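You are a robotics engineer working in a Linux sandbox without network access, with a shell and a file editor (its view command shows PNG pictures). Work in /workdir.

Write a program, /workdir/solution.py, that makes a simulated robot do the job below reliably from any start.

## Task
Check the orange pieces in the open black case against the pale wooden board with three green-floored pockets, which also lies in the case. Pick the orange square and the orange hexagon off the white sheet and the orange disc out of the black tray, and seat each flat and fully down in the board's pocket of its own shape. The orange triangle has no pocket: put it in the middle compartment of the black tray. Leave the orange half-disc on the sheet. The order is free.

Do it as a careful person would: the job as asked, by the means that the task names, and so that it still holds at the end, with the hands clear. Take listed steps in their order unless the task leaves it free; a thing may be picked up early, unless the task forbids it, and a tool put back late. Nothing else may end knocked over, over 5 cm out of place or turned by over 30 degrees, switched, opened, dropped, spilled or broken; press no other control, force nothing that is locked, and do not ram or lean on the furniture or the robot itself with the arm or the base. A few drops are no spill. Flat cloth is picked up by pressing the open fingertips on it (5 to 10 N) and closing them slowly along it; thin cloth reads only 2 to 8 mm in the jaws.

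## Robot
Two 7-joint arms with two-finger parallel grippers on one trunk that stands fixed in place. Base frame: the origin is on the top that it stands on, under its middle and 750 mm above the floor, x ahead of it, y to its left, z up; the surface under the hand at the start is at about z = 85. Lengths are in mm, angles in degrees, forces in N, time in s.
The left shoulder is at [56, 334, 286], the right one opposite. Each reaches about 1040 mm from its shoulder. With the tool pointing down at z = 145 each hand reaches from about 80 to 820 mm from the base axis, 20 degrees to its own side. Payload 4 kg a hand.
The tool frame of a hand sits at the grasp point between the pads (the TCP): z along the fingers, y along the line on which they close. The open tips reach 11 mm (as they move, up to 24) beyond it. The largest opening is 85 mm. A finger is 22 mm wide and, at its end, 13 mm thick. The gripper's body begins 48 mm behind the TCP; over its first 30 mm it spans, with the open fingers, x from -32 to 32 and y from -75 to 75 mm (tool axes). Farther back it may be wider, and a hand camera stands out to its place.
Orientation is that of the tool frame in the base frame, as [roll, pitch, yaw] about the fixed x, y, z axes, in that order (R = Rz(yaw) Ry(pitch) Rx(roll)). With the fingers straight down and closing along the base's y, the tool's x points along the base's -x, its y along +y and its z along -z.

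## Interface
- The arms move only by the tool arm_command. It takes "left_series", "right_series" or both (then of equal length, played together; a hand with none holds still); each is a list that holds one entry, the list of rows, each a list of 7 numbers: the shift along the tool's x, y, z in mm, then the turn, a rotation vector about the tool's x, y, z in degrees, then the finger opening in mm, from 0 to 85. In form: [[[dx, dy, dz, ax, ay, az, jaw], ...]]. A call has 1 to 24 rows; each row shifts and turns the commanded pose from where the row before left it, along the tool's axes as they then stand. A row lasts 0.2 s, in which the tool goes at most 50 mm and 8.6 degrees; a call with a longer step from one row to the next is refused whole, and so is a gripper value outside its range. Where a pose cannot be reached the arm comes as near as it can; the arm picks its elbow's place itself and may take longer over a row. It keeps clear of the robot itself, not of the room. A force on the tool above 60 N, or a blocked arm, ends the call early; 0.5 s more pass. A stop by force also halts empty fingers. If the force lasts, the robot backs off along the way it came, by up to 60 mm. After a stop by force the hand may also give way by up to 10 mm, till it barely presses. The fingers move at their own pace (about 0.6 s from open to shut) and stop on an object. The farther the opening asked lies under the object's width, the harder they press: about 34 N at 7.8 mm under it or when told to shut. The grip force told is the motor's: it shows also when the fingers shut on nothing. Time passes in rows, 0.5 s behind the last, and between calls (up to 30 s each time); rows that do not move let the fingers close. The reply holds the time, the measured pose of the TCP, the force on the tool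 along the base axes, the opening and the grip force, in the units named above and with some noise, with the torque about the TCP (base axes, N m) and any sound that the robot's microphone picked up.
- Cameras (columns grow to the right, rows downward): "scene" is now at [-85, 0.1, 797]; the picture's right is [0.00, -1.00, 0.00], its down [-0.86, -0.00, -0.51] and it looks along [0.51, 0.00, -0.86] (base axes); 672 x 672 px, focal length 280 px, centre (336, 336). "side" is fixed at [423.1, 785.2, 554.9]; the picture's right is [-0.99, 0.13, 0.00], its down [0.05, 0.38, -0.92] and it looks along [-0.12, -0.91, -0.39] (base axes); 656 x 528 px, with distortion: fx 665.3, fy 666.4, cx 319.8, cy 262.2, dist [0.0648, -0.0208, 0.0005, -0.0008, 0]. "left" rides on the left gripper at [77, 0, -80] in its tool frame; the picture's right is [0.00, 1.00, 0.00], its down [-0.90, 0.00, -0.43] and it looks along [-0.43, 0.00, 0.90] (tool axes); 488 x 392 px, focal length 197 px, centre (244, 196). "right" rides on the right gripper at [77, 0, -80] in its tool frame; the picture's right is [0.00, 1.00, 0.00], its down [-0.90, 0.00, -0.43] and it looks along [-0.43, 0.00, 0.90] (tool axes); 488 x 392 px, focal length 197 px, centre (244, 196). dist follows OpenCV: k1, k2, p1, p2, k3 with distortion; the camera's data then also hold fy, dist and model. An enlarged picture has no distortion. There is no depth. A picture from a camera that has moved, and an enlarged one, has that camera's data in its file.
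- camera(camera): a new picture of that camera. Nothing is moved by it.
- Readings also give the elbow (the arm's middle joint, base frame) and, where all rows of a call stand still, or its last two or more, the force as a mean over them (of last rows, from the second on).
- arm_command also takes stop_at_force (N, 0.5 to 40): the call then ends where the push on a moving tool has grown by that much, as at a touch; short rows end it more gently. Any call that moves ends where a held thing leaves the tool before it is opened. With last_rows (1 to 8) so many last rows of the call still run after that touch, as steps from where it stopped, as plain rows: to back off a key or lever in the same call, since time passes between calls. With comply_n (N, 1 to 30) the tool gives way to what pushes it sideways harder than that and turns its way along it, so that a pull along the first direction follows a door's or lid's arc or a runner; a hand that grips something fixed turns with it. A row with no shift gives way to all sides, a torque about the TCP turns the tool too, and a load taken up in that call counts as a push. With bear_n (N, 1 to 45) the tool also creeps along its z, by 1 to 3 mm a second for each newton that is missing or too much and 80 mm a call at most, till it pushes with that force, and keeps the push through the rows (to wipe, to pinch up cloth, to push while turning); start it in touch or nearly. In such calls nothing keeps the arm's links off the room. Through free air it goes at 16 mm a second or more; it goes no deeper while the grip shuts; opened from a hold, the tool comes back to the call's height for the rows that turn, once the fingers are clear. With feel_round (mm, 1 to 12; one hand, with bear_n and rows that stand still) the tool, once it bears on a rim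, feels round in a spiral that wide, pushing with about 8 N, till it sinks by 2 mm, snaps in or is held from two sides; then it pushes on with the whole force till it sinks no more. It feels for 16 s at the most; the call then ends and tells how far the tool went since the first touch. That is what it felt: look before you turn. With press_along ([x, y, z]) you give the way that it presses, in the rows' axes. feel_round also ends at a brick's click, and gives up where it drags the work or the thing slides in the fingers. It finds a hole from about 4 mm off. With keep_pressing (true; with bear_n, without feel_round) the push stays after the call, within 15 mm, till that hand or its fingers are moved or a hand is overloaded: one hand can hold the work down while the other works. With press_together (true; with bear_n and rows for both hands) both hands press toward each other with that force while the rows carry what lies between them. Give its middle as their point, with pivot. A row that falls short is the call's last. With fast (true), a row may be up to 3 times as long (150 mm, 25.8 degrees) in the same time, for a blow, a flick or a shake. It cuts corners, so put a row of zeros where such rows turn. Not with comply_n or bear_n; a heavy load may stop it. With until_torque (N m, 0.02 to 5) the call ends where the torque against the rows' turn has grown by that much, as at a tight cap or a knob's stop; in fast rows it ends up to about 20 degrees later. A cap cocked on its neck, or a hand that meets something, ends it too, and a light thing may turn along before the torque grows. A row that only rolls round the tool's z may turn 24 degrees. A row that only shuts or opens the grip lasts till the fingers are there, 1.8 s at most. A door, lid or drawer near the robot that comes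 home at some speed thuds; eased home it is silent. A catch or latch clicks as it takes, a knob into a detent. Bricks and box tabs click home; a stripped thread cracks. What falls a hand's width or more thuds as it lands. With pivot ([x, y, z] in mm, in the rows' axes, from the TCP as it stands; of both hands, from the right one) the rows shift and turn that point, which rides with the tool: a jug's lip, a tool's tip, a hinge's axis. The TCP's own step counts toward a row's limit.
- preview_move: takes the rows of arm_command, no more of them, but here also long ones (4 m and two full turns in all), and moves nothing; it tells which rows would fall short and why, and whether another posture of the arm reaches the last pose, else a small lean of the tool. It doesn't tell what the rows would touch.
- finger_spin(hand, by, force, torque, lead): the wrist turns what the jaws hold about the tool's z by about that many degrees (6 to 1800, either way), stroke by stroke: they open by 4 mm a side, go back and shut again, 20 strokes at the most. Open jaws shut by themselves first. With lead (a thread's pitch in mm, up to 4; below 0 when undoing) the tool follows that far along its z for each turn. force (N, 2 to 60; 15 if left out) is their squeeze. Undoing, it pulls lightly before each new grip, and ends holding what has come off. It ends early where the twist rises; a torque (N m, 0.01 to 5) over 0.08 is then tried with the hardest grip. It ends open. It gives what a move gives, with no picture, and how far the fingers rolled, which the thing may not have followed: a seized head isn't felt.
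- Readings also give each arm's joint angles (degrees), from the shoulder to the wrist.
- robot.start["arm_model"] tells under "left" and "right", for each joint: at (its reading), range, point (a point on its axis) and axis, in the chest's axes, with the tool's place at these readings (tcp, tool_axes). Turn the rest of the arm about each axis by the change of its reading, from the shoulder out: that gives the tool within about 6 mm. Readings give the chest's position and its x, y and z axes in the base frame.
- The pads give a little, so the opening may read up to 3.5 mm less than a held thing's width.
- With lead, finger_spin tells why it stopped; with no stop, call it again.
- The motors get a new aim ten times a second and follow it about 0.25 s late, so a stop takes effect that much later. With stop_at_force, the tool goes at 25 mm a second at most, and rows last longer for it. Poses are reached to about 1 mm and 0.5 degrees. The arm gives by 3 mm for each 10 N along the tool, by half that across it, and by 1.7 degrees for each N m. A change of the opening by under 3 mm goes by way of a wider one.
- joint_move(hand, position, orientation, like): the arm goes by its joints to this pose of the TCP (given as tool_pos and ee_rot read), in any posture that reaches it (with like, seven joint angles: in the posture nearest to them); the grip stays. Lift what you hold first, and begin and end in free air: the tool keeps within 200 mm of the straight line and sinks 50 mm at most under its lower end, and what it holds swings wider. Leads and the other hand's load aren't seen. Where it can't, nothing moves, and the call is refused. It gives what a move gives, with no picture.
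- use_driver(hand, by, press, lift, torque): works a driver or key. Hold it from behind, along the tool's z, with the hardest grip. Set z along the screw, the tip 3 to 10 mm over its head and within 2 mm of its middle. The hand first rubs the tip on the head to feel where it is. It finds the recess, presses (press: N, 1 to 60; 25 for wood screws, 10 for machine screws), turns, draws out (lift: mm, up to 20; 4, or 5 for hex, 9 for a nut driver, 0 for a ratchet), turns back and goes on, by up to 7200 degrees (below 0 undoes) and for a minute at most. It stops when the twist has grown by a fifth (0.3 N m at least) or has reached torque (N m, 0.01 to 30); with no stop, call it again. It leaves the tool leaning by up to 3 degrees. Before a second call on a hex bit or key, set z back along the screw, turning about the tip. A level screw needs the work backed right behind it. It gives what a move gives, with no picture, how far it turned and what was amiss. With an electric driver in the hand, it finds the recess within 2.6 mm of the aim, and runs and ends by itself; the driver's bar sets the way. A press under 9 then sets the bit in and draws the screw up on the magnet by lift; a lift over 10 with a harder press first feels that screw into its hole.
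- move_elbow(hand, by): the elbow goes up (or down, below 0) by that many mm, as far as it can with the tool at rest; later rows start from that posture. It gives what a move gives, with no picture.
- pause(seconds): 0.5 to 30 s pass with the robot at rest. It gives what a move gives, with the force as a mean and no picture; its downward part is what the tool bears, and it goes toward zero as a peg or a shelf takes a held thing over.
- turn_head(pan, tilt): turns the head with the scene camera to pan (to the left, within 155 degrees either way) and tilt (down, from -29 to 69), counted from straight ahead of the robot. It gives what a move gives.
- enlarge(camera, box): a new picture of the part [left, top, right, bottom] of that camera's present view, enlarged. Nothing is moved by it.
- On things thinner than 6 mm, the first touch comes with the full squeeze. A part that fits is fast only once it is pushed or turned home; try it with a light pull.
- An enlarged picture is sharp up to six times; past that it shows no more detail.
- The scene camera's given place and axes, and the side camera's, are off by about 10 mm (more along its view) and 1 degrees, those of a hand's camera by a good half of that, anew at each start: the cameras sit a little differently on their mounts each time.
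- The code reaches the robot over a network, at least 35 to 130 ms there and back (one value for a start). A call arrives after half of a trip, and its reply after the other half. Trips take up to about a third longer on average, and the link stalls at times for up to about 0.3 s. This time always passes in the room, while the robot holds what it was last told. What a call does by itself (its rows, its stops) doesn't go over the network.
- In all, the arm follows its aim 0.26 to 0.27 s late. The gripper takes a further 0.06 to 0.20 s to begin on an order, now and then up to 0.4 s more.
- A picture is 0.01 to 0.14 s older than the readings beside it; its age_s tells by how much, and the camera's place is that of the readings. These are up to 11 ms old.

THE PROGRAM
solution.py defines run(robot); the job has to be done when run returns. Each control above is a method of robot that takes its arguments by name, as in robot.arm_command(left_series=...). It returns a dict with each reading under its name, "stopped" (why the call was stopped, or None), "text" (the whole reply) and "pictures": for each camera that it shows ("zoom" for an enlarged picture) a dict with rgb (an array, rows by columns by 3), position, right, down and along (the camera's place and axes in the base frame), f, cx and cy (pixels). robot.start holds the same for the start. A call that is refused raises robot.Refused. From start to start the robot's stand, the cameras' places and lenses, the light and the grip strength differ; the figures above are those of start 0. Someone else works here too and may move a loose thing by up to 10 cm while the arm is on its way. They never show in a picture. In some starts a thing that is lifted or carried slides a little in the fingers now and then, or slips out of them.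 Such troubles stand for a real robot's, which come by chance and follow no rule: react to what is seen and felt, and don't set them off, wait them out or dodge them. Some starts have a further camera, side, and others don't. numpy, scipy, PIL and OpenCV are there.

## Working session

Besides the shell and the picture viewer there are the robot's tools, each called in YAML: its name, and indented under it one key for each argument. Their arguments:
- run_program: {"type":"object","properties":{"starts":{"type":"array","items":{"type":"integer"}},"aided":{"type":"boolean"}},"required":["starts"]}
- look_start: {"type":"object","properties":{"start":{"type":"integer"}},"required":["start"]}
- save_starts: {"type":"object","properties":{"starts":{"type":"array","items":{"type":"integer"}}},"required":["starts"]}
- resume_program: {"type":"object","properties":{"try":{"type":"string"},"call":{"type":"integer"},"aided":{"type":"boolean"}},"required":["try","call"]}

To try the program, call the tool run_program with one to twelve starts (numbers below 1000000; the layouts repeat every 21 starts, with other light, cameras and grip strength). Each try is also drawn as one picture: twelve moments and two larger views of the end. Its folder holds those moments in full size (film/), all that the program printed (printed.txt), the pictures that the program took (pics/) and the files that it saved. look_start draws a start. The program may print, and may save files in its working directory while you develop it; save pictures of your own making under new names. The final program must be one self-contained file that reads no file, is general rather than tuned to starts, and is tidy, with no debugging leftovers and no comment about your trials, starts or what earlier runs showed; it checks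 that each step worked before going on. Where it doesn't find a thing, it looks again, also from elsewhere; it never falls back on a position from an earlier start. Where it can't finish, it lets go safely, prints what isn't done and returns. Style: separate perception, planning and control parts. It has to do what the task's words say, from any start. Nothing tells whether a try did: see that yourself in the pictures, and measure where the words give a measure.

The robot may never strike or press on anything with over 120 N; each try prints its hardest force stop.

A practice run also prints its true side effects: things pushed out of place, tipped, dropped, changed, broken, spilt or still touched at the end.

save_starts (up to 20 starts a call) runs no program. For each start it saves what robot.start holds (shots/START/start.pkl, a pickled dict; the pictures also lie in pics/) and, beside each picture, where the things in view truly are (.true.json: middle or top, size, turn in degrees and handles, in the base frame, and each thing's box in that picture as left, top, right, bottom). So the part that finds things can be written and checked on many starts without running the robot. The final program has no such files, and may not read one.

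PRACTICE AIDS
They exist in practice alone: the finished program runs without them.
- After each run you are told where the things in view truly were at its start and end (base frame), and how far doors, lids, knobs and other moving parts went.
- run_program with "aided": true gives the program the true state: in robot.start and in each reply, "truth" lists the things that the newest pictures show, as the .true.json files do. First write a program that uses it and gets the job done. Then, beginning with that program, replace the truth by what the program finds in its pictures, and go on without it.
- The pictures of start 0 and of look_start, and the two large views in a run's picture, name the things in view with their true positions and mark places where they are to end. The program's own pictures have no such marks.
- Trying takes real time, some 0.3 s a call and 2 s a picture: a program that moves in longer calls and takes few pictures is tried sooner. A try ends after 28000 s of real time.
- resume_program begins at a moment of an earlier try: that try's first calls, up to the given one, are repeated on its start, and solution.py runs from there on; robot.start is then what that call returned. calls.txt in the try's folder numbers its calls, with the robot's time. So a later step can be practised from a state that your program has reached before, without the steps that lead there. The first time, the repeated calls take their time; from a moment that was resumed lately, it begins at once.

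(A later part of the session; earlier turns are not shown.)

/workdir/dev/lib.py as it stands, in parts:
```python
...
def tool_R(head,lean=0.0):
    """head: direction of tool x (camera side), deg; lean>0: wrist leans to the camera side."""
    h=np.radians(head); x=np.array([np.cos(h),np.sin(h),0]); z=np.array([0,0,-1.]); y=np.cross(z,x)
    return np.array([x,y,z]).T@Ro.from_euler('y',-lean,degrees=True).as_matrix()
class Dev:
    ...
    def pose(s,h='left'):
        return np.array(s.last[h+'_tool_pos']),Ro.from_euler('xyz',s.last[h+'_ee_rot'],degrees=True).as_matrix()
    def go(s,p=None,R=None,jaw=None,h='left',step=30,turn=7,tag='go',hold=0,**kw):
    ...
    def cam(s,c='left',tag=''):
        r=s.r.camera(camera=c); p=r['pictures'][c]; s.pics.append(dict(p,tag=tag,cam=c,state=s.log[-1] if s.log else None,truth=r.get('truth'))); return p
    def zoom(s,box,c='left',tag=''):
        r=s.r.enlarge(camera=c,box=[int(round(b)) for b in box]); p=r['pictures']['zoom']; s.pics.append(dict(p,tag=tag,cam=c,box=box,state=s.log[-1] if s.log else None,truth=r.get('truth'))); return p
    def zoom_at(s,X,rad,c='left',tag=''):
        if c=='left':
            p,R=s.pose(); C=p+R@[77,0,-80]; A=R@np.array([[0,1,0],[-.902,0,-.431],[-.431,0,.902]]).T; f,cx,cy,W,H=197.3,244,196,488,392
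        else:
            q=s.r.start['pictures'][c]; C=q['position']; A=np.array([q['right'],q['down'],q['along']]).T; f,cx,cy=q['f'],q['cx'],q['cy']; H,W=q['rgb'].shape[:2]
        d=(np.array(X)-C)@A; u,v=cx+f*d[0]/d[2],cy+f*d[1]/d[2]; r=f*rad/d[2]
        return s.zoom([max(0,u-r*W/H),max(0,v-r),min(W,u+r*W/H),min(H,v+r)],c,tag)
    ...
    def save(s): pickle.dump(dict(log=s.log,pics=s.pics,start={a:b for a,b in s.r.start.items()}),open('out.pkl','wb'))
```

View /workdir/runs/003_start0/film.png

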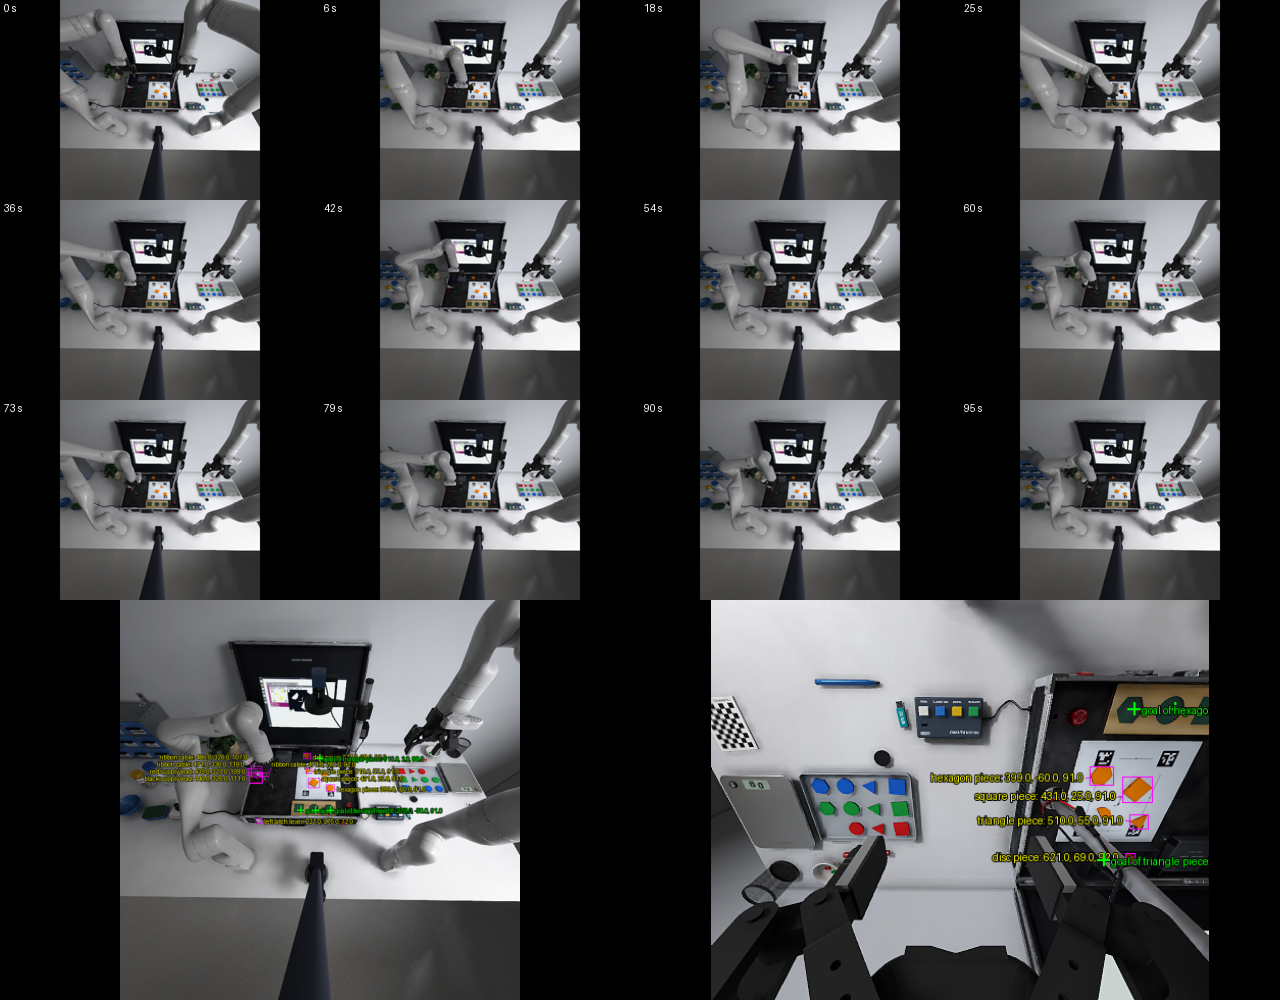

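```bash
cd /workdir; cat > dev/kin.py <<'E'
import pickle,numpy as np,sys
from scipy.spatial.transform import Rotation as Ro
np.set_printoptions(precision=1,suppress=True,linewidth=160)
def rot(a,t):
    K=np.array([[0,-a[2],a[1]],[a[2],0,-a[0]],[-a[1],a[0],0]]); return np.eye(3)+np.sin(t)*K+(1-np.cos(t))*K@K
class Arm:
    def __init__(s,st,h='left'):
        m=st['arm_model'][h]; C=np.array(st['chest axes']).T; c=np.array(st['chest position'])
        s.at=np.array(m['at']); s.P=np.array(m['point'])@C.T+c; A=np.array(m['axis'])@C.T; s.A=A/np.linalg.norm(A,axis=1)[:,None]
        s.tcp=C@m['tcp']+c; s.R=C@np.array(m['tool_axes']).T; s.rng=np.array(m['range'])
    def fk(s,q):
        R=np.eye(3);t=np.zeros(3);P=[];A=[]
        for i in range(7):
            P.append(R@s.P[i]+t);A.append(R@s.A[i])
            r=rot(s.A[i],np.radians(q[i]-s.at[i])); t=t+R@(s.P[i]-r@s.P[i]); R=R@r
        return R@s.tcp+t,R@s.R,np.array(P),np.array(A)
    def ik(s,q,p,R,W=np.ones(7),it=3):
        q=np.array(q,float)
        for _ in range(it):
            p0,R0,P,A=s.fk(q); J=np.r_[np.cross(A,p0-P).T/300,A.T]
            e=np.r_[(p-p0)/300,Ro.from_matrix(R@R0.T).as_rotvec()]
            q=q+np.degrees(W*(J.T@np.linalg.solve((J*W)@J.T+1e-6*np.eye(6),e)))
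        return q
if __name__=='__main__':
    o=pickle.load(open(sys.argv[1],'rb')); a=Arm(o['start']); prev=o['start']
    for l in o['log']:
        q0=prev['left_joint angles']; q1=l['left_joint angles']
        p0,R0,_,_=a.fk(q0); p1,R1,P1,_=a.fk(q1); rv=Ro.from_matrix(R0.T@R1).as_rotvec(); q=q0
        for i in range(1,21): q=a.ik(q,p0+(p1-p0)*i/20,R0@Ro.from_rotvec(rv*i/20).as_matrix())
        print(l['tag'],'fk err',p1-l['left_tool_pos'],'elbow err',P1[3]-l['left_elbow'],'pred-true elbow',a.fk(q)[2][3]-P1[3],'moved',P1[3]-a.fk(q0)[2][3],np.array(q1))
        prev=l
E
python3 dev/kin.py runs/003_start0/out.pkl
```

```text
go fk err [-0.4  0.2  0.4] elbow err [ 0.6 -0.1 -2.5] pred-true elbow [0. 0. 0.] moved [0. 0. 0.] [-42.9  34.  -97.4  93.3  33.7  91.4 125. ]
go fk err [-0.5  0.  -0. ] elbow err [-0.2  0.8 -0.3] pred-true elbow [-0.2 -0.1  0.1] moved [ 12.7 -17.2   1.6] [-37.7  33.6 -92.4 117.2  36.4  69.  110. ]
go fk err [ 0.4 -0.2  0.3] elbow err [-0.6 -0.5  1. ] pred-true elbow [ 0.7  0.3 -0.5] moved [ 43.4 -70.8  -1.2] [-17.1  33.9 -82.  110.2  36.3  69.  101.9]
go fk err [-0.1  0.1  0.1] elbow err [-0.7 -2.6  1.5] pred-true elbow [ 1.3  0.4 -1. ] moved [ 30.6 -75.2 -11.7] [  1.7  36.7 -73.4 105.8  38.1  67.5  91.9]
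go fk err [ 0.3 -0.2  0. ] elbow err [-0.1 -1.7 -3. ] pred-true elbow [ 0.6  0.2 -0.4] moved [ 16.3 -34.3 -14. ] [  8.9  39.8 -68.  108.1  42.5  62.1  85.7]
go fk err [ 0.2 -0.1  0.3] elbow err [-2.4 -0.1  1.9] pred-true elbow [-0.1 -0.   0.1] moved [ 29.9  45.2 -25.1] [ -0.5  45.  -82.3 115.6  49.6  66.7 121.6]
go fk err [0.1 0.  0.1] elbow err [-0.2 -0.7 -2.9] pred-true elbow [-1.   0.1  1.3] moved [ 42.5  -3.3 -47.8] [  0.3  53.7 -91.8 116.8  56.   75.7 156.8]
go fk err [-0.1  0.   0.5] elbow err [ 1.   0.3 -0.9] pred-true elbow [ 2.3  0.3 -1.8] moved [-85.4  29.3  82.2] [ -6.4  37.8 -86.4 129.5  63.5  52.5 106.9]
go fk err [-0.   0.6 -0. ] elbow err [-0.3 -1.6  1. ] pred-true elbow [-0.4 -0.2  0.4] moved [ 48.5 -33.1 -39.7] [  0.7  46.  -74.3 103.6  37.5  70.3  94.8]
go fk err [-0.2 -0.   0.2] elbow err [-1.5  2.4  1. ] pred-true elbow [ 1.8  0.7 -1.1] moved [-65.  -67.4  48.1] [ 16.6  35.7 -56.3 105.   34.4  58.5  47.8]
go fk err [0.1 0.3 0.2] elbow err [1.  0.  0.7] pred-true elbow [ 1.6  0.8 -0.6] moved [-49.2  -2.7  28.2] [ 21.2  28.2 -44.6 109.5  24.8  52.4  12.1]
go fk err [-0.4  0.3  0.2] elbow err [-1.1 -0.1  0.9] pred-true elbow [-1.4 -1.   0.7] moved [-11.9  79.9  10.7] [ -2.6  25.  -57.3 124.7  18.2  26.1  25.9]
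go fk err [-0.3  0.2 -0. ] elbow err [ 1.  -2.9  2. ] pred-true elbow [ 0.5  0.4 -0. ] moved [-157.1   -9.1   36.9] [  1.5   2.7 -47.4 131.4   7.1  26.9  -9.3]
go fk err [-0.  -0.2  0.4] elbow err [-0.6 -1.8  1.2] pred-true elbow [-11.7 -12.1   4.9] moved [114.1  41.6 -23. ] [-17.   19.9 -62.2 116.3  21.4  56.4  79. ]
go fk err [ 0.2 -0.7  0.5] elbow err [ 2.7  0.4 -1.1] pred-true elbow [ 0.9  0.7 -0.6] moved [ 34.9  35.5 -19.2] [-24.   26.8 -75.5 116.6  30.2  59.5 113.9]
go fk err [-0.6  0.2 -0.3] elbow err [ 2.4 -1.1 -0.2] pred-true elbow [ 0.1  0.2 -0.1] moved [ 41.8  37.3 -32. ] [-28.3  35.4 -68.  114.1  39.2  58.2 121.2]
elbow fk err [-0.5 -0.4  0.3] elbow err [-0.2 -2.7  1.7] pred-true elbow [-51.4 -53.4  62.2] moved [ 50.   52.8 -61.2] [-32.2  48.2 -84.5 114.1  52.1  70.5 107. ]
elbow fk err [-0.3  0.1 -0.1] elbow err [-0.2  0.1  0.1] pred-true elbow [-48.5 -25.6  73.9] moved [ 48.5  25.4 -73.8] [-31.3  60.7 -96.8 114.1  60.6  84.2  96.9]
elbow fk err [ 0.1  0.5 -0. ] elbow err [0.  3.8 2. ] pred-true elbow [-37.9  -0.3  69.8] moved [ 37.8   0.7 -70.1] [ -28.4   71.2 -106.7  114.1   65.9   96.9   89.9]
go fk err [ 0.2 -0.3  0.5] elbow err [0.  3.1 0.9] pred-true elbow [ 0.2 -0.1 -0.5] moved [  7.3  -4.3 -12.5] [ -27.4   73.  -104.6  105.4   69.4   99.1   98.1]
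go fk err [0.1 0.4 0.6] elbow err [-0.2  0.2  0. ] pred-true elbow [  5.4  -1.1 -13.6] moved [ 3.  -8.4  4.3] [ -26.2   72.4 -100.6   96.1   71.1   98.1  107. ]
go fk err [-0.   0.3  0.4] elbow err [1.5 0.3 1.1] pred-true elbow [ 1.5 -0.1 -3.9] moved [  8.7 -14.7  -3.4] [-23.8  72.9 -98.2  86.4  73.1  98.7 114.8]
go fk err [ 0.1 -0.2  0.1] elbow err [ 0.4 -2.1  1.3] pred-true elbow [-0.   0.   0.1] moved [ 13.1 -25.2  -6.3] [-19.8  73.8 -96.1  74.9  75.9 100.1 122.9]
go fk err [-0.1 -0.1 -0. ] elbow err [-0.5  1.5 -2.9] pred-true elbow [ 0.4 -0.  -1.2] moved [ 17.  -56.6   2.1] [-11.4  73.5 -94.5  70.6  75.9  99.3 118.9]
go fk err [-0.1 -0.3 -0.3] elbow err [-0.6  1.7 -2.7] pred-true elbow [-0.6  0.   1.8] moved [-18.2  60.7  -3.5] [-20.4  74.  -96.5  75.3  76.   99.8 122.9]
go fk err [-0.2 -0.1  0.2] elbow err [-1.1  1.5  0. ] pred-true elbow [ 1.1 -0.1 -2. ] moved [-42.9  52.4  40.6] [ -29.8   68.1 -104.1  114.3   64.5   93.    92.2]
go fk err [0.2 0.  0.7] elbow err [-2.3 -1.5  0.2] pred-true elbow [-1.6  0.3  2.2] moved [-11.7 -12.   34.4] [ -29.    62.9 -109.3  128.9   57.1   86.8   76.4]
go fk err [ 0.1 -0.1  0.6] elbow err [-0.2 -0.6 -0.4] pred-true elbow [ 1.4 -0.3 -2. ] moved [  30.1 -119.7   27.5] [  -9.7   58.6 -100.7  122.5   57.6   81.8   66.8]
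go fk err [0.1 0.1 0. ] elbow err [ 2.6  0.3 -0.2] pred-true elbow [-0.4  0.1  0.5] moved [-35.2 120.  -19.9] [ -29.4   61.7 -111.   132.3   55.8   84.6   73.4]
go fk err [ 0.1  0.4 -0. ] elbow err [1.2 0.1 2.5] pred-true elbow [-1.   0.1  2. ] moved [ 20.   11.2 -48.2] [ -29.5   69.  -104.2  114.    65.1   93.8   91.8]
go fk err [ 0.2  0.  -0.1] elbow err [ 1.5 -3.2  2.5] pred-true elbow [ 0.8 -0.3 -1.7] moved [ 14.4  -4.2 -28.5] [ -27.9   73.1 -108.7  114.    66.6   99.1  119.1]
go fk err [-0.3  0.3  0.3] elbow err [0.3 0.5 0.8] pred-true elbow [  8.9  -5.4 -19.9] moved [ 5.7 -4.  -9.9] [ -27.    74.5 -109.7  114.    67.3  101.1  148.1]
go fk err [-0.3  0.5 -0.1] elbow err [ 2.8  1.2 -3.1] pred-true elbow [-0.7  0.6  1.6] moved [ 12.6  -6.8 -31.5] [ -25.3   78.9 -114.4  114.6   69.1  106.7  175.3]
go fk err [-0.3 -0.4  0.2] elbow err [-2.4 -0.1  1.1] pred-true elbow [ 0.9 -0.5 -2. ] moved [-13.3   7.2  32.9] [ -27.1   74.3 -109.8  114.    67.3  101.1  148.1]
go fk err [ 0.1 -0.1  0. ] elbow err [ 0.5  1.1 -0.4] pred-true elbow [-1.4 -0.   2.6] moved [-29.5   6.3  58.6] [ -30.1   65.8 -101.4  114.1   63.3   89.9   93.7]
go fk err [-0.2  0.2  0. ] elbow err [ 1.2  0.1 -0.8] pred-true elbow [ 0.9  0.2 -1.5] moved [-20.6  -0.8  33.9] [-31.7  60.6 -96.6 114.1  60.5  83.7  67.7]
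go fk err [ 0.3 -0.4  0.5] elbow err [1.  1.1 2.1] pred-true elbow [-1.5 -0.7  2.3] moved [-18.7  -8.6  31.5] [-32.2  55.5 -91.7 113.9  57.3  78.1  41.3]
go fk err [0.4 0.1 0.4] elbow err [-2.9 -0.7  2.9] pred-true elbow [ 1.6  1.1 -2.2] moved [-24.4 -13.6  35.1] [-32.6  49.4 -85.7 113.9  52.8  71.5  16.3]
go fk err [0.  0.2 0.6] elbow err [3.4 3.1 3.2] pred-true elbow [-1.  -1.   1.3] moved [-22.4 -18.   29.4] [-32.1  43.8 -79.7 114.3  48.4  65.5  -8.4]
go fk err [ 0.2 -0.4  0.2] elbow err [ 1.6 -1.1 -0.5] pred-true elbow [ 0.5  0.6 -0.6] moved [-22.7 -25.6  27.7] [-30.1  37.9 -72.3 114.2  42.5  60.2 -32.2]
go fk err [0.3 0.2 0.1] elbow err [-2.5 -0.7 -2.6] pred-true elbow [-0.2 -0.2  0.3] moved [ 47.9  42.2 -58.8] [-32.1  49.7 -85.7 113.9  53.3  71.9  16.3]
go fk err [-0.2  0.1  0.1] elbow err [2.7 1.  0.4] pred-true elbow [-0.5 -0.   1. ] moved [  60.1   28.8 -102.2] [ -30.7   66.3 -101.9  114.    63.3   90.    93.9]
go fk err [-0.4 -0.2 -0. ] elbow err [2.8 0.3 1. ] pred-true elbow [ 0.  0. -0.] moved [ 0.1 -0.7  0.7] [ -30.6   66.2 -101.8  114.    63.3   90.    93.7]
go fk err [-0.4 -0.2 -0. ] elbow err [2.8 0.3 1. ] pred-true elbow [-0.  0. -0.] moved [0. 0. 0.] [ -30.6   66.2 -101.8  114.    63.3   90.    93.7]
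go fk err [ 0.1 -0.3  0.5] elbow err [-1.3  1.9 -2.3] pred-true elbow [ 0.7  0.  -1. ] moved [-21.9 -15.7  49.7] [ -30.2   58.5 -102.9  131.8   78.    82.7   75.2]
go fk err [-0.   0.4 -0. ] elbow err [-0.8  0.9 -1.4] pred-true elbow [ 0.6  0.  -1.2] moved [ 19.9  16.  -46.3] [ -30.8   65.7 -101.3  114.1   63.1   89.5   94. ]
go fk err [ 0.3 -0.1  0. ] elbow err [ 0.4 -2.9  0.6] pred-true elbow [-0.2 -0.   0.5] moved [ 32.  -19.6 -44.2] [-26.1  72.2 -97.   96.6  52.5 100.6 105.3]
go fk err [ 0.2 -0.1  0.4] elbow err [-0.   1.5  0.5] pred-true elbow [ 2.2  0.1 -4. ] moved [-34.   16.8  50.8] [ -30.6   64.7 -100.7  114.3   62.9   88.7   94. ]
go fk err [-0.2 -0.   0.1] elbow err [ 0.3  0.3 -1.9] pred-true elbow [-2.8  2.4  6.6] moved [  48.6  -14.8 -102.4] [ -25.2   79.4 -114.6  113.7   69.1  107.3  175.7]
go fk err [-0.4 -0.1  0.1] elbow err [-1.2 -0.3 -0.4] pred-true elbow [-35.1  62.2  73.4] moved [  -4.5   13.8 -152.8] [ -26.9  100.1 -139.2  119.6   74.   117.4  175.4]
go fk err [-0.  -0.3  0.3] elbow err [-2.  -0.7 -0.7] pred-true elbow [ 15.4 -30.3 -46.7] moved [ 18.7 -30.8 119.2] [ -22.2   84.  -119.8  114.3   71.   114.2  172.3]
go fk err [0.2 0.1 0.5] elbow err [-0.1 -1.1 -1.5] pred-true elbow [ 19.5 -11.6 -55.2] moved [  1.6 -76.6  97.6] [-12.1  70.4 -98.9 107.4  65.9 112.  172.1]
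go fk err [0.1 0.6 0.2] elbow err [ 3.7  1.8 -1.4] pred-true elbow [-8.6  6.3 19.6] moved [-16.   91.8 -59. ] [ -25.    78.7 -114.3  114.1   69.1  106.9  175.4]
```

```bash
cd /workdir; cat > dev/mont.py <<'E'
import pickle,sys,numpy as np,cv2
o=pickle.load(open(sys.argv[1]+'/out.pkl','rb'))
idx=eval(sys.argv[2]) if len(sys.argv)>2 else range(len(o['pics']))
nc=int(sys.argv[3]) if len(sys.argv)>3 else 4
ims=[(i,o['pics'][i]) for i in idx]
W=max(p['rgb'].shape[1] for i,p in ims);H=max(p['rgb'].shape[0] for i,p in ims)
M=np.zeros((H*((len(ims)+nc-1)//nc),W*nc,3),np.uint8)
for k,(i,p) in enumerate(ims):
    m=np.ascontiguousarray(p['rgb']).copy(); cv2.putText(m,f"{i} {p.get('tag','')}",(4,16),0,.5,(255,0,255),1)
    M[k//nc*H:k//nc*H+m.shape[0],k%nc*W:k%nc*W+m.shape[1]]=m
cv2.imwrite('/workdir/m1.png',M[...,::-1])
E
python3 dev/mont.py runs/003_start0 "range(1,24,2)"
```

```text
(no output)
```

View /workdir/m1.png

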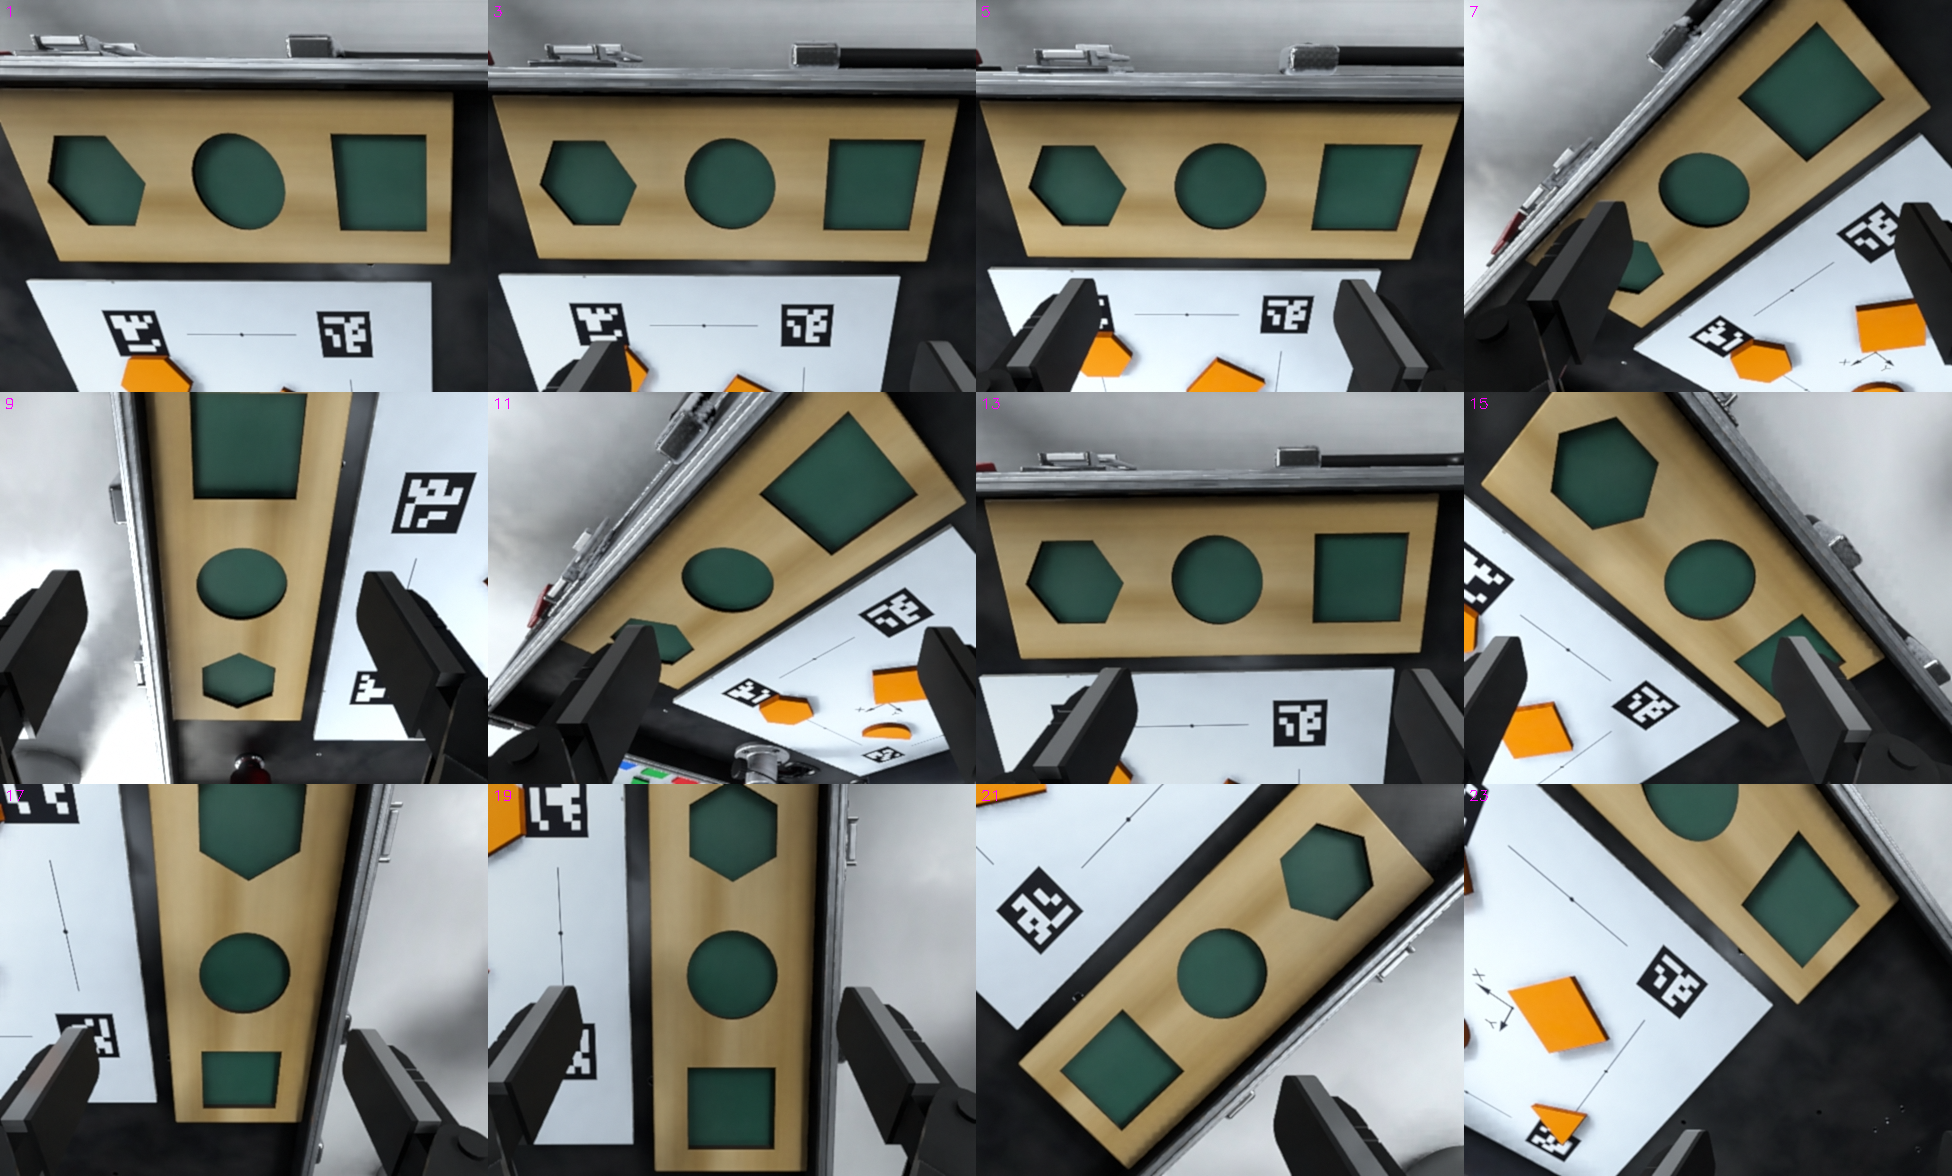

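```bash
cd /workdir; cat > dev/ba.py <<'E'
import pickle,sys,numpy as np,cv2
from scipy.spatial.transform import Rotation as Ro
from scipy.optimize import least_squares
from scipy.ndimage import map_coordinates
np.set_printoptions(precision=3,suppress=True,linewidth=160)
o=pickle.load(open(sys.argv[1]+'/out.pkl','rb'))
pics=[p for p in o['pics'] if 'box' in p]
def A(p): return np.array([p['right'],p['down'],p['along']]).T
for p in pics[:6]:
    s=p['state'];R=Ro.from_euler('xyz',s['left_ee_rot'],degrees=True).as_matrix()
    print(R.T@(p['position']-s['left_tool_pos']),(R.T@A(p)).T.ravel(),p['age_s'])
def proj(p,X,m):
    c=((X-p['position'])@A(p)-m[:3])@Ro.from_rotvec(m[3:6],degrees=True).as_matrix()
    return np.c_[p['cx']+p['f']*(1+m[6])*c[:,0]/c[:,2]-.5,p['cy']+p['f']*(1+m[6])*c[:,1]/c[:,2]-.5]
def outline(n,ap):
    if n==0:
        a=np.linspace(0,2*np.pi,40,endpoint=False);N=np.c_[np.cos(a),np.sin(a)];return N*ap,N
    P=[];Ns=[]
    for k in range(n):
        a=2*np.pi*k/n;nn=np.array([np.cos(a),np.sin(a)]);t=np.array([-nn[1],nn[0]])
        for s in np.linspace(-.8,.8,40//n): P.append(nn*ap+t*s*ap*np.tan(np.pi/n));Ns.append(nn)
    return np.array(P),np.array(Ns)
def model(b):
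    P=[];N=[]
    for n,ap,dy in [(4,b[4],b[7]),(0,b[5],0),(6,b[6],-b[8])]:
        p,nn=outline(n,ap);P.append(p+[0,dy]);N.append(nn)
    P=np.concatenate(P);N=np.concatenate(N);a=np.radians(b[3]);R=np.array([[np.cos(a),-np.sin(a)],[np.sin(a),np.cos(a)]])
    return np.c_[P@R.T+b[:2],np.full(len(P),b[2])],np.c_[N@R.T,np.zeros(len(P))]
x=np.r_[np.zeros(7),279,20,94,0,22.5,22.5,21,70,70]
for rng in [8,4,1.5,1.5]:
    P,N=model(x[7:]);M=[]
    for p in pics:
        img=p['rgb'][...,0].astype(np.float32);t=np.linspace(-rng,rng,61)
        uv=proj(p,(P[:,None]+N[:,None]*t[None,:,None]).reshape(-1,3),x)
        v=map_coordinates(img,uv.T[::-1],order=1,cval=np.nan).reshape(len(P),-1)
        lo=v.min(1);hi=v[:,-8:].mean(1);ok=np.isfinite(v).all(1)&(hi>100)&(v[:,0]<hi*.6)
        th=(lo+hi)/2;below=v<th[:,None];k=np.clip(60-np.argmax(below[:,::-1],1),0,59);i=np.arange(len(P))
        tt=t[k]+(t[1]-t[0])*(th-v[i,k])/(v[i,k+1]-v[i,k]+1e-6)
        i=i[ok];e=proj(p,P[i]+N[i]*tt[i,None],x);T=np.c_[-N[i,1],N[i,0],N[i,2]];d=proj(p,P[i]+T,x)-proj(p,P[i],x);n=np.c_[d[:,1],-d[:,0]];n/=np.linalg.norm(n,axis=1)[:,None]
        n/=np.abs(((proj(p,P[i]+N[i],x)-proj(p,P[i],x))*n).sum(1))[:,None]
        M.append((i,e,n))
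    def res(x,split=False):
        P,N=model(x[7:]);r=[((proj(p,P[i],x)-e)*n).sum(1) for p,(i,e,n) in zip(pics,M)]
        return r if split else np.concatenate(r)
    s=least_squares(res,x,loss='soft_l1',f_scale=.2,x_scale='jac');x=s.x
    print(x,np.median(abs(s.fun)))
print([f'{len(r)}:{np.median(abs(r)):.2f}' for r in res(x,True)])
for p,(i,e,n) in zip(pics,M):
    def r1(d):
        P,N=model(x[7:]+np.r_[d,np.zeros(5)]);return ((proj(p,P[i],x)-e)*n).sum(1)
    s=least_squares(r1,np.zeros(4),loss='soft_l1',f_scale=.2);print(s.x,np.median(abs(s.fun)).round(3),p['state']['left_tool_pos'],p['state']['left_ee_rot'])
E
python3 dev/ba.py runs/003_start0
```

```text
[ 75.74   -0.56  -80.169] [-0.001  1.     0.004 -0.902  0.001 -0.431 -0.431 -0.004  0.902] 0.093
[ 75.781  -0.4   -80.336] [-0.     1.     0.002 -0.902  0.001 -0.432 -0.432 -0.002  0.902] 0.079
[ 76.284  -0.839 -79.699] [-0.     1.     0.001 -0.902  0.    -0.432 -0.432 -0.001  0.902] 0.08
[ 75.874  -0.357 -80.032] [-0.     1.    -0.002 -0.903 -0.001 -0.43  -0.43   0.002  0.903] 0.111
[ 76.365   0.854 -80.037] [ 0.001  1.    -0.001 -0.903  0.001 -0.429 -0.429  0.001  0.903] 0.1
[ 75.777   0.206 -79.899] [-0.002  1.    -0.001 -0.903 -0.002 -0.43  -0.43  -0.     0.903] 0.088
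[  0.044   2.202   6.36   -0.265   0.199  -0.325  -0.007 279.661  19.427  94.784  -0.062  22.434  22.232  20.715  69.936  69.985] 0.14379404196333376
[ -0.165   2.045   5.994  -0.304   0.261  -0.321  -0.004 279.634  19.411  94.703  -0.055  22.444  22.403  20.764  69.979  70.012] 0.12351861406938469
[ -0.168   2.052   5.983  -0.302   0.262  -0.323  -0.004 279.629  19.412  94.704  -0.057  22.447  22.414  20.774  69.975  70.014] 0.12430878346198737
[ -0.168   2.053   5.982  -0.302   0.262  -0.323  -0.004 279.629  19.412  94.703  -0.057  22.447  22.414  20.774  69.975  70.014] 0.1244991265672302
['116:0.08', '116:0.15', '116:0.17', '97:0.06', '106:0.12', '107:0.11', '116:0.09', '107:0.18', '104:0.16', '112:0.16', '116:0.19', '59:0.04', '99:0.09']
[ 0.062  0.153  0.267 -0.026] 0.026 [331.2, 119.0, 219.5] [179.9, -0.1, 180.0]
[ 0.16  -0.     0.247  0.006] 0.034 [310.0, 40.6, 200.8] [180.0, -0.2, 180.0]
[-0.149 -0.094 -0.191  0.027] 0.036 [299.5, 19.0, 160.7] [-179.9, 0.3, -180.0]
[ 0.005 -0.12  -0.092  0.015] 0.041 [280.9, 59.7, 159.8] [-179.7, 0.1, 135.1]
[ 0.133 -0.093 -0.238  0.011] 0.068 [269.0, 60.3, 159.0] [-179.8, 0.1, 89.8]
[-0.103 -0.126 -0.104 -0.048] 0.041 [280.3, 60.2, 159.6] [179.7, 15.1, 135.0]
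[-0.02   0.188  0.325 -0.008] 0.036 [302.8, 43.3, 171.3] [179.7, -9.6, 178.9]
[-0.194  0.169  0.231  0.002] 0.031 [300.2, -0.6, 159.9] [179.8, -0.1, -134.8]
[ 0.188  0.059  0.082 -0.026] 0.039 [290.3, 20.4, 159.2] [179.9, 0.1, -90.0]
[ 0.17  -0.182  0.048  0.031] 0.036 [289.7, 19.9, 160.3] [-179.6, -20.3, -90.4]
[-0.289 -0.155 -0.341  0.016] 0.027 [290.5, 80.1, 200.9] [180.0, -20.1, -45.0]
[ 0.143  0.015 -0.126  0.089] 0.021 [329.8, 160.3, 199.9] [179.6, 0.2, -135.1]
[-0.146  0.041  0.132  0.022] 0.032 [330.0, 159.9, 199.8] [-179.6, 0.1, -180.0]
```

```bash
cd /workdir; cat > dev/e2.py <<'E'
def run(robot):
    d=Dev(robot)
    p,R=d.pose('right'); d.go([p[0],-350,max(p[2],380)],h='right')
    d.go([340,190,160],tool_R(180))
    for jaw,ln,st in [(85,0,1),(70,0,1),(55,0,1),(48,0,.5),(41,0,2),(32,0,1),(0,0,1),(50,15,1),(50,-15,1),(50,25,1)]:
        d.go([340,190,118],tool_R(180,ln),jaw=jaw,hold=3)
        d.go([340,190,92],tool_R(180,ln),step=max(st,1.1),stop_at_force=3,tag=f'touch{jaw}_{ln}')
        d.go(hold=3,tag='hold')
        p,R=d.pose()
        if jaw in(55,0): 
            d.go(p-[0,0,2],tag='push2',hold=3); d.zoom([124,150,364,343])
        d.go(p+[0,0,2],tag='up2',hold=3)
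        d.go([340,190,118])
    d.go([500,200,200],tool_R(180),jaw=85)
    d.cam(); d.zoom_at([618,30,100],110)
    d.go([580,170,190],tool_R(90))
    d.cam(); d.zoom_at([618,30,100],110)
    d.zoom_at([680,100,300],300,'side'); d.zoom_at([550,150,400],200,'side'); d.zoom_at([550,150,400],250,'scene')
    d.save()
E
cat dev/lib.py dev/e2.py > solution.py
```

```text
(no output)
```

run_program:
  starts: [3]
  aided: true

```text
start 3: the program ran to its end; ended at 105 s after 65 calls; force stops 0; side effects: none; picture: runs/004_start3/film.png
truly, at the start (base frame, mm): triangle piece middle [510.0, 55.0, 91.0], turned -90.0 degrees; sorting tray middle compartment top [618.0, 2.0, 88.0], turned -90.0 degrees; square piece middle [431.0, 25.0, 91.0], turned -123.0 degrees; shape board square pocket top [279.0, 90.0, 91.0], turned -90.0 degrees; disc piece middle [621.0, 69.0, 92.0], turned -90.0 degrees; shape board disc pocket top [279.0, 20.0, 91.0], turned -90.0 degrees; hexagon piece middle [399.0, -60.0, 91.0], turned -90.0 degrees; shape board hexagon pocket top [279.0, -50.0, 91.0], turned -90.0 degrees; light dimmer middle [472.0, -173.0, 377.0], turned to 0.0 degrees (shut 0.0, open 50.0); dimmer knob middle [489.0, -177.0, 377.0], turned to 180.0 degrees (shut 0.0, open 270.0); focus ring middle [450.0, 0.0, 526.0], turned to 0.0 degrees (shut -60.0, open 60.0); stop button rim middle [289.0, -146.0, 104.0], turned to -0.0 degrees (shut 0.0, open 50.0); emergency stop button middle [289.0, -146.0, 104.0], slid to -0.0 (shut 0.0, open 4.0); black thumb screw middle [428.0, -149.0, 104.0], turned to -0.0 degrees (shut 0.0, open 180.0); barrel plug middle [424.0, 272.0, 91.0], turned -93.0 degrees; black supply lead middle [440.0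, 326.0, 111.0]
truly, at the end (base frame, mm): triangle piece middle [510.0, 55.0, 91.0], turned -90.0 degrees; sorting tray middle compartment top [618.0, 2.0, 88.0], turned -90.0 degrees; square piece middle [431.0, 25.0, 91.0], turned -123.0 degrees; shape board square pocket top [279.0, 90.0, 91.0], turned -90.0 degrees; disc piece middle [621.0, 69.0, 92.0], turned -90.0 degrees; shape board disc pocket top [279.0, 20.0, 91.0], turned -90.0 degrees; hexagon piece middle [399.0, -60.0, 91.0], turned -90.0 degrees; shape board hexagon pocket top [279.0, -50.0, 91.0], turned -90.0 degrees; ribbon cable middle [478.0, 280.0, 92.0], turned to 0.0 degrees (shut -70.0, open 70.0); ribbon cable middle [486.0, 326.0, 107.0], turned to -0.0 degrees (shut -70.0, open 70.0); barrel plug middle [424.0, 272.0, 91.0], turned -93.0 degrees; ribbon cable middle [471.0, 336.0, 119.0], turned to 0.0 degrees (shut -70.0, open 70.0); black supply lead middle [440.0, 326.0, 111.0]; red supply lead middle [435.0, 327.0, 109.0]; black sorting tray middle [618.0, 2.0, 101.0], turned -90.0 degrees; ribbon cable middle [500.0, 371.0, 121.0], turned to 0.0 degrees (shut -70.0, open 70.0)
truly, parts that move: light dimmer turns from 0 (shut) to 50 (open) degrees: 0 at the start, 0 to 0 on the way, 0 at the end; dimmer knob turns from 0 (shut) to 270 (open) degrees: 180 at the start, 180 to 180 on the way, 180 at the end; focus ring turns from -60 (shut) to 60 (open) degrees: 0 at the start, 0 to 0 on the way, 0 at the end; stop button rim turns from 0 (shut) to 50 (open) degrees: -0 at the start, -0 to -0 on the way, -0 at the end; emergency stop button slides from 0 (shut) to 4 (open) mm: -0 at the start, -0 to -0 on the way, -0 at the end; black thumb screw turns from 0 (shut) to 180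 (open) degrees: -0 at the start, -0 to -0 on the way, -0 at the end; ribbon cable turns from -70 (shut) to 70 (open) degrees: 0 at the start, 0 to 0 on the way, 0 at the end; left latch lever turns from 0 (shut) to 110 (open) degrees: -0 at the start, -0 to -0 on the way, -0 at the end
 114.5, 1.8, 50.9, 154.5] el [264.6, 302.9, 652.0] stopped in row 13 (left hand): the force on the tool changed by as much as was asked; the commanded pose now lies on the row's line, as far along as the tool got
   >> ["stopped in row 13 (left hand): the force on the tool changed by as much as was asked; the commanded pose now lies on the row's line, as far along as the tool got"]
hold t 84.2 [340.8, 189.8, 108.3] [-179.7, -15.0, 179.9] F [0.1, -0.3, 0.7] gap 49.7 0.1 q [9.1, 29.1, -16.1, 114.6, 1.8, 50.9, 154.6] el [259.7, 304.8, 652.4] 
up2 t 85.7 [340.7, 189.9, 110.3] [-179.7, -15.0, -180.0] F [-0.3, -0.8, -0.4] gap 49.7 0.1 q [9.0, 28.9, -16.1, 114.5, 1.8, 51.3, 154.6] el [260.4, 304.8, 653.9] 
go t 86.5 [340.0, 191.3, 117.0] [-179.7, -14.9, -180.0] F [-0.5, 1.0, -0.3] gap 49.7 0.1 q [8.6, 27.9, -16.4, 114.3, 1.6, 52.3, 154.8] el [256.3, 302.5, 657.7] 
go t 91.6 [339.4, 188.9, 119.3] [179.9, 24.9, 179.7] F [-0.2, -0.1, -0.1] gap 49.7 0.0 q [-9.7, 33.0, -72.8, 145.0, 86.6, 51.7, 49.1] el [279.6, 380.1, 644.9] 
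touch50_25 t 94.8 [341.8, 186.9, 108.7] [-180.0, 24.9, 179.7] F [0.4, -0.6, 0.5] gap 49.7 0.1 q [-10.1, 50.7, -86.3, 145.4, 88.1, 73.3, 44.2] el [377.6, 396.8, 559.5] stopped in row 13 (left hand): the force on the tool changed by as much as was asked; the commanded pose now lies on the row's line, as far along as the tool got
   >> ["stopped in row 13 (left hand): the force on the tool changed by as much as was asked; the commanded pose now lies on the row's line, as far along as the tool got"]
hold t 96.3 [341.9, 186.9, 108.7] [-180.0, 24.9, 179.7] F [-0.1, 0.4, 0.1] gap 49.7 0.1 q [-10.1, 50.7, -86.3, 145.4, 88.1, 73.3, 44.2] el [372.8, 398.4, 557.3] 
up2 t 97.7 [343.0, 186.8, 110.7] [179.9, 24.9, 179.7] F [0.3, -0.7, -0.7] gap 49.7 0.0 q [-10.5, 49.7, -86.1, 145.1, 87.8, 72.3, 45.0] el [369.1, 400.5, 562.2] 
go t 98.6 [340.1, 189.2, 117.8] [-180.0, 24.9, 179.7] F [-0.8, 0.5, 0.0] gap 49.7 0.1 q [-11.9, 48.4, -87.9, 145.1, 86.0, 71.9, 46.1] el [362.4, 404.3, 572.5] 
go t 100.7 [497.6, 201.4, 201.2] [-179.8, -0.2, 179.8] F [0.7, 0.0, -0.8] gap 85.2 0.0 q [-25.0, 61.6, -93.9, 92.0, 61.2, 92.4, 111.5] el [389.2, 497.2, 492.9] 
go t 104.0 [557.1, 178.0, 192.6] [179.7, -0.2, 114.8] F [0.7, 0.2, -0.5] gap 85.2 0.0 q [-13.0, 81.3, -115.7, 79.8, 85.7, 116.9, 175.5] el [460.9, 439.7, 353.3] 
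   >> ['left hand out of reach, approached as far as the arm can: row 10 (row 10: joint 6, 7 at its end (1 is at the shoulder); short by 4.0 mm and 4.0 degrees)']
```

```bash
cd /workdir; grep -v ">>" runs/004_start3/printed.txt | sed 's/ q .*el [^]]*\]//' | cut -c1-150; python3 dev/mont.py runs/004_start3 "range(9)" 3
```

```text
go t 3.2 [330.9, 178.9, 387.4] [-180.0, 0.0, -180.0] F [-0.7, 0.4, 0.2] gap 85.5 0.0 
go t 5.5 [339.5, 190.1, 159.9] [-180.0, -0.1, -180.0] F [0.3, 0.5, -0.2] gap 85.5 0.0 
go t 7.2 [341.9, 190.7, 118.2] [-180.0, 0.0, -180.0] F [0.0, -1.0, 0.5] gap 85.5 0.0 
touch85_0 t 12.3 [338.2, 190.3, 95.7] [-180.0, 0.0, -180.0] F [0.8, 0.1, 0.8] gap 85.5 0.1 stopped in row 22 (left hand): the force on the tool change
hold t 13.7 [338.3, 190.2, 95.7] [-180.0, 0.0, -180.0] F [0.3, 0.6, 0.0] gap 85.5 0.2 
up2 t 15.1 [338.3, 190.1, 97.7] [-180.0, 0.0, -180.0] F [0.4, 1.0, -0.8] gap 85.5 0.0 
go t 16.0 [341.7, 190.7, 119.1] [-180.0, 0.1, -180.0] F [1.6, 0.8, 0.0] gap 85.5 0.0 
go t 17.4 [339.4, 189.6, 117.5] [-180.0, 0.0, -180.0] F [-0.1, 0.1, 0.0] gap 70.5 0.1 
touch70_0 t 21.5 [338.1, 188.8, 101.3] [-180.0, 0.0, -180.0] F [-0.1, 0.9, -0.3] gap 70.5 0.1 stopped in row 17 (left hand): the force on the tool cha
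hold t 23.0 [339.0, 188.6, 101.2] [-180.0, 0.0, -180.0] F [0.1, 0.5, -0.1] gap 70.5 0.3 
up2 t 24.4 [338.7, 188.8, 103.3] [-180.0, 0.0, -180.0] F [0.3, 0.4, -0.8] gap 70.5 0.0 
go t 25.2 [340.2, 190.4, 117.0] [-180.0, 0.1, -180.0] F [0.0, -0.1, -0.1] gap 70.5 0.0 
go t 26.7 [338.8, 190.1, 117.9] [-180.0, 0.1, -180.0] F [-0.2, -0.3, -0.2] gap 55.0 0.0 
touch55_0 t 30.2 [339.4, 189.8, 104.8] [-180.0, 0.0, -180.0] F [-0.6, -0.3, 0.0] gap 55.0 0.3 stopped in row 14 (left hand): the force on the tool cha
hold t 31.6 [339.4, 189.9, 104.9] [-180.0, 0.0, -180.0] F [-0.1, 0.5, -0.2] gap 55.0 0.0 
push2 t 33.1 [339.4, 189.8, 104.8] [-180.0, 0.1, -180.0] F [-1.2, 0.7, 5.5] gap 55.8 0.0 
up2 t 34.6 [339.6, 191.3, 105.0] [-180.0, 0.1, -180.0] F [-0.1, 0.2, -0.6] gap 55.3 0.2 
go t 35.5 [340.4, 189.4, 118.4] [-179.9, 0.1, -180.0] F [-1.6, 0.1, -0.4] gap 55.3 0.0 
go t 36.9 [340.4, 190.7, 117.1] [-179.9, 0.1, -180.0] F [0.4, -0.2, -0.6] gap 48.4 0.1 
touch48_0 t 40.3 [339.7, 189.3, 106.4] [-180.0, 0.0, -180.0] F [-0.1, 0.5, 1.2] gap 48.4 0.7 stopped in row 14 (left hand): the force on the tool chan
hold t 41.7 [340.2, 190.2, 106.2] [-180.0, 0.0, -180.0] F [-0.3, 0.1, 0.6] gap 48.4 0.1 
up2 t 43.1 [339.7, 189.3, 108.6] [-180.0, 0.0, -180.0] F [0.1, 0.4, 0.3] gap 48.4 0.1 
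go t 44.0 [339.3, 189.5, 117.7] [-180.0, 0.0, -180.0] F [-0.2, -0.3, -0.7] gap 48.4 0.0 
go t 45.6 [340.2, 190.4, 118.7] [-180.0, 0.0, -180.0] F [-0.5, -0.2, -0.3] gap 41.2 0.1 
touch41_0 t 47.8 [340.6, 189.9, 107.3] [-180.0, 0.0, -180.0] F [0.1, 0.1, 0.7] gap 41.2 0.0 stopped in row 8 (left hand): the force on the tool change
hold t 49.3 [340.6, 189.9, 107.3] [-180.0, 0.0, -180.0] F [-0.2, -0.2, 0.2] gap 41.2 0.0 
up2 t 50.7 [340.1, 189.8, 109.4] [-180.0, 0.0, -180.0] F [-0.6, 0.8, 0.3] gap 41.2 0.0 
go t 51.5 [339.8, 190.0, 118.8] [-179.9, 0.1, -180.0] F [0.1, 0.2, 0.0] gap 41.2 0.1 
go t 53.0 [340.2, 190.9, 117.5] [-180.0, -0.5, 180.0] F [0.2, 0.1, 0.5] gap 32.5 0.1 
touch32_0 t 55.6 [340.0, 191.1, 108.3] [180.0, -0.2, -180.0] F [-0.2, 0.5, 0.0] gap 32.5 0.1 stopped in row 10 (left hand): the force on the tool chan
hold t 57.0 [340.3, 190.8, 108.3] [180.0, -0.1, -180.0] F [0.1, 0.2, 0.4] gap 32.5 0.0 
up2 t 58.5 [340.1, 191.0, 110.4] [180.0, -0.1, -180.0] F [0.3, -0.3, -0.4] gap 32.5 0.0 
go t 59.3 [339.7, 189.8, 118.6] [180.0, -0.1, -180.0] F [-0.8, 0.2, -0.1] gap 32.5 0.1 
go t 60.8 [340.7, 190.1, 117.4] [180.0, -0.1, -180.0] F [0.2, 0.9, 0.1] gap 0.1 24.5 
touch0_0 t 63.7 [340.3, 190.1, 108.9] [180.0, -0.1, -180.0] F [-0.9, -0.4, 0.8] gap 0.1 25.0 stopped in row 12 (left hand): the force on the tool chan
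hold t 65.1 [340.4, 190.1, 108.9] [180.0, -0.1, -180.0] F [0.3, 0.2, 0.3] gap 0.1 24.1 
push2 t 66.6 [340.4, 190.0, 108.9] [180.0, -0.1, -180.0] F [-0.9, -0.4, 2.5] gap 0.1 25.0 
up2 t 68.1 [340.4, 190.0, 108.9] [180.0, -0.1, -180.0] F [-0.3, 0.0, 0.9] gap 0.1 24.8 
go t 69.0 [339.2, 189.2, 118.1] [-179.9, -0.1, -180.0] F [-0.3, -0.3, -0.7] gap 0.1 24.5 
go t 70.8 [341.7, 191.0, 117.5] [179.6, 15.1, 180.0] F [-0.4, 0.2, 0.6] gap 49.7 0.1 
touch50_15 t 73.5 [340.1, 190.4, 108.3] [179.7, 15.1, -180.0] F [0.2, 0.3, 1.4] gap 49.7 0.1 stopped in row 10 (left hand): the force on the tool chan
hold t 74.9 [340.2, 191.4, 108.3] [179.6, 15.1, -180.0] F [-0.6, 0.1, 0.8] gap 49.7 0.1 
up2 t 76.4 [340.3, 191.5, 110.3] [179.6, 15.1, -180.0] F [0.1, 0.1, -0.5] gap 49.7 0.0 
go t 77.2 [340.4, 190.2, 118.1] [179.6, 15.1, -180.0] F [-0.2, -0.1, -0.1] gap 49.7 0.1 
go t 79.5 [340.1, 189.9, 118.7] [-179.7, -15.0, 179.9] F [-0.1, 0.7, -0.2] gap 49.7 0.1 
touch50_-15 t 82.8 [340.8, 189.8, 108.3] [-179.7, -15.0, -180.0] F [0.0, 0.4, 0.5] gap 49.7 0.0 stopped in row 13 (left hand): the force on the tool c
hold t 84.2 [340.8, 189.8, 108.3] [-179.7, -15.0, 179.9] F [0.1, -0.3, 0.7] gap 49.7 0.1 
up2 t 85.7 [340.7, 189.9, 110.3] [-179.7, -15.0, -180.0] F [-0.3, -0.8, -0.4] gap 49.7 0.1 
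go t 86.5 [340.0, 191.3, 117.0] [-179.7, -14.9, -180.0] F [-0.5, 1.0, -0.3] gap 49.7 0.1 
go t 91.6 [339.4, 188.9, 119.3] [179.9, 24.9, 179.7] F [-0.2, -0.1, -0.1] gap 49.7 0.0 
touch50_25 t 94.8 [341.8, 186.9, 108.7] [-180.0, 24.9, 179.7] F [0.4, -0.6, 0.5] gap 49.7 0.1 stopped in row 13 (left hand): the force on the tool cha
hold t 96.3 [341.9, 186.9, 108.7] [-180.0, 24.9, 179.7] F [-0.1, 0.4, 0.1] gap 49.7 0.1 
up2 t 97.7 [343.0, 186.8, 110.7] [179.9, 24.9, 179.7] F [0.3, -0.7, -0.7] gap 49.7 0.0 
go t 98.6 [340.1, 189.2, 117.8] [-180.0, 24.9, 179.7] F [-0.8, 0.5, 0.0] gap 49.7 0.1 
go t 100.7 [497.6, 201.4, 201.2] [-179.8, -0.2, 179.8] F [0.7, 0.0, -0.8] gap 85.2 0.0 
go t 104.0 [557.1, 178.0, 192.6] [179.7, -0.2, 114.8] F [0.7, 0.2, -0.5] gap 85.2 0.0 
```

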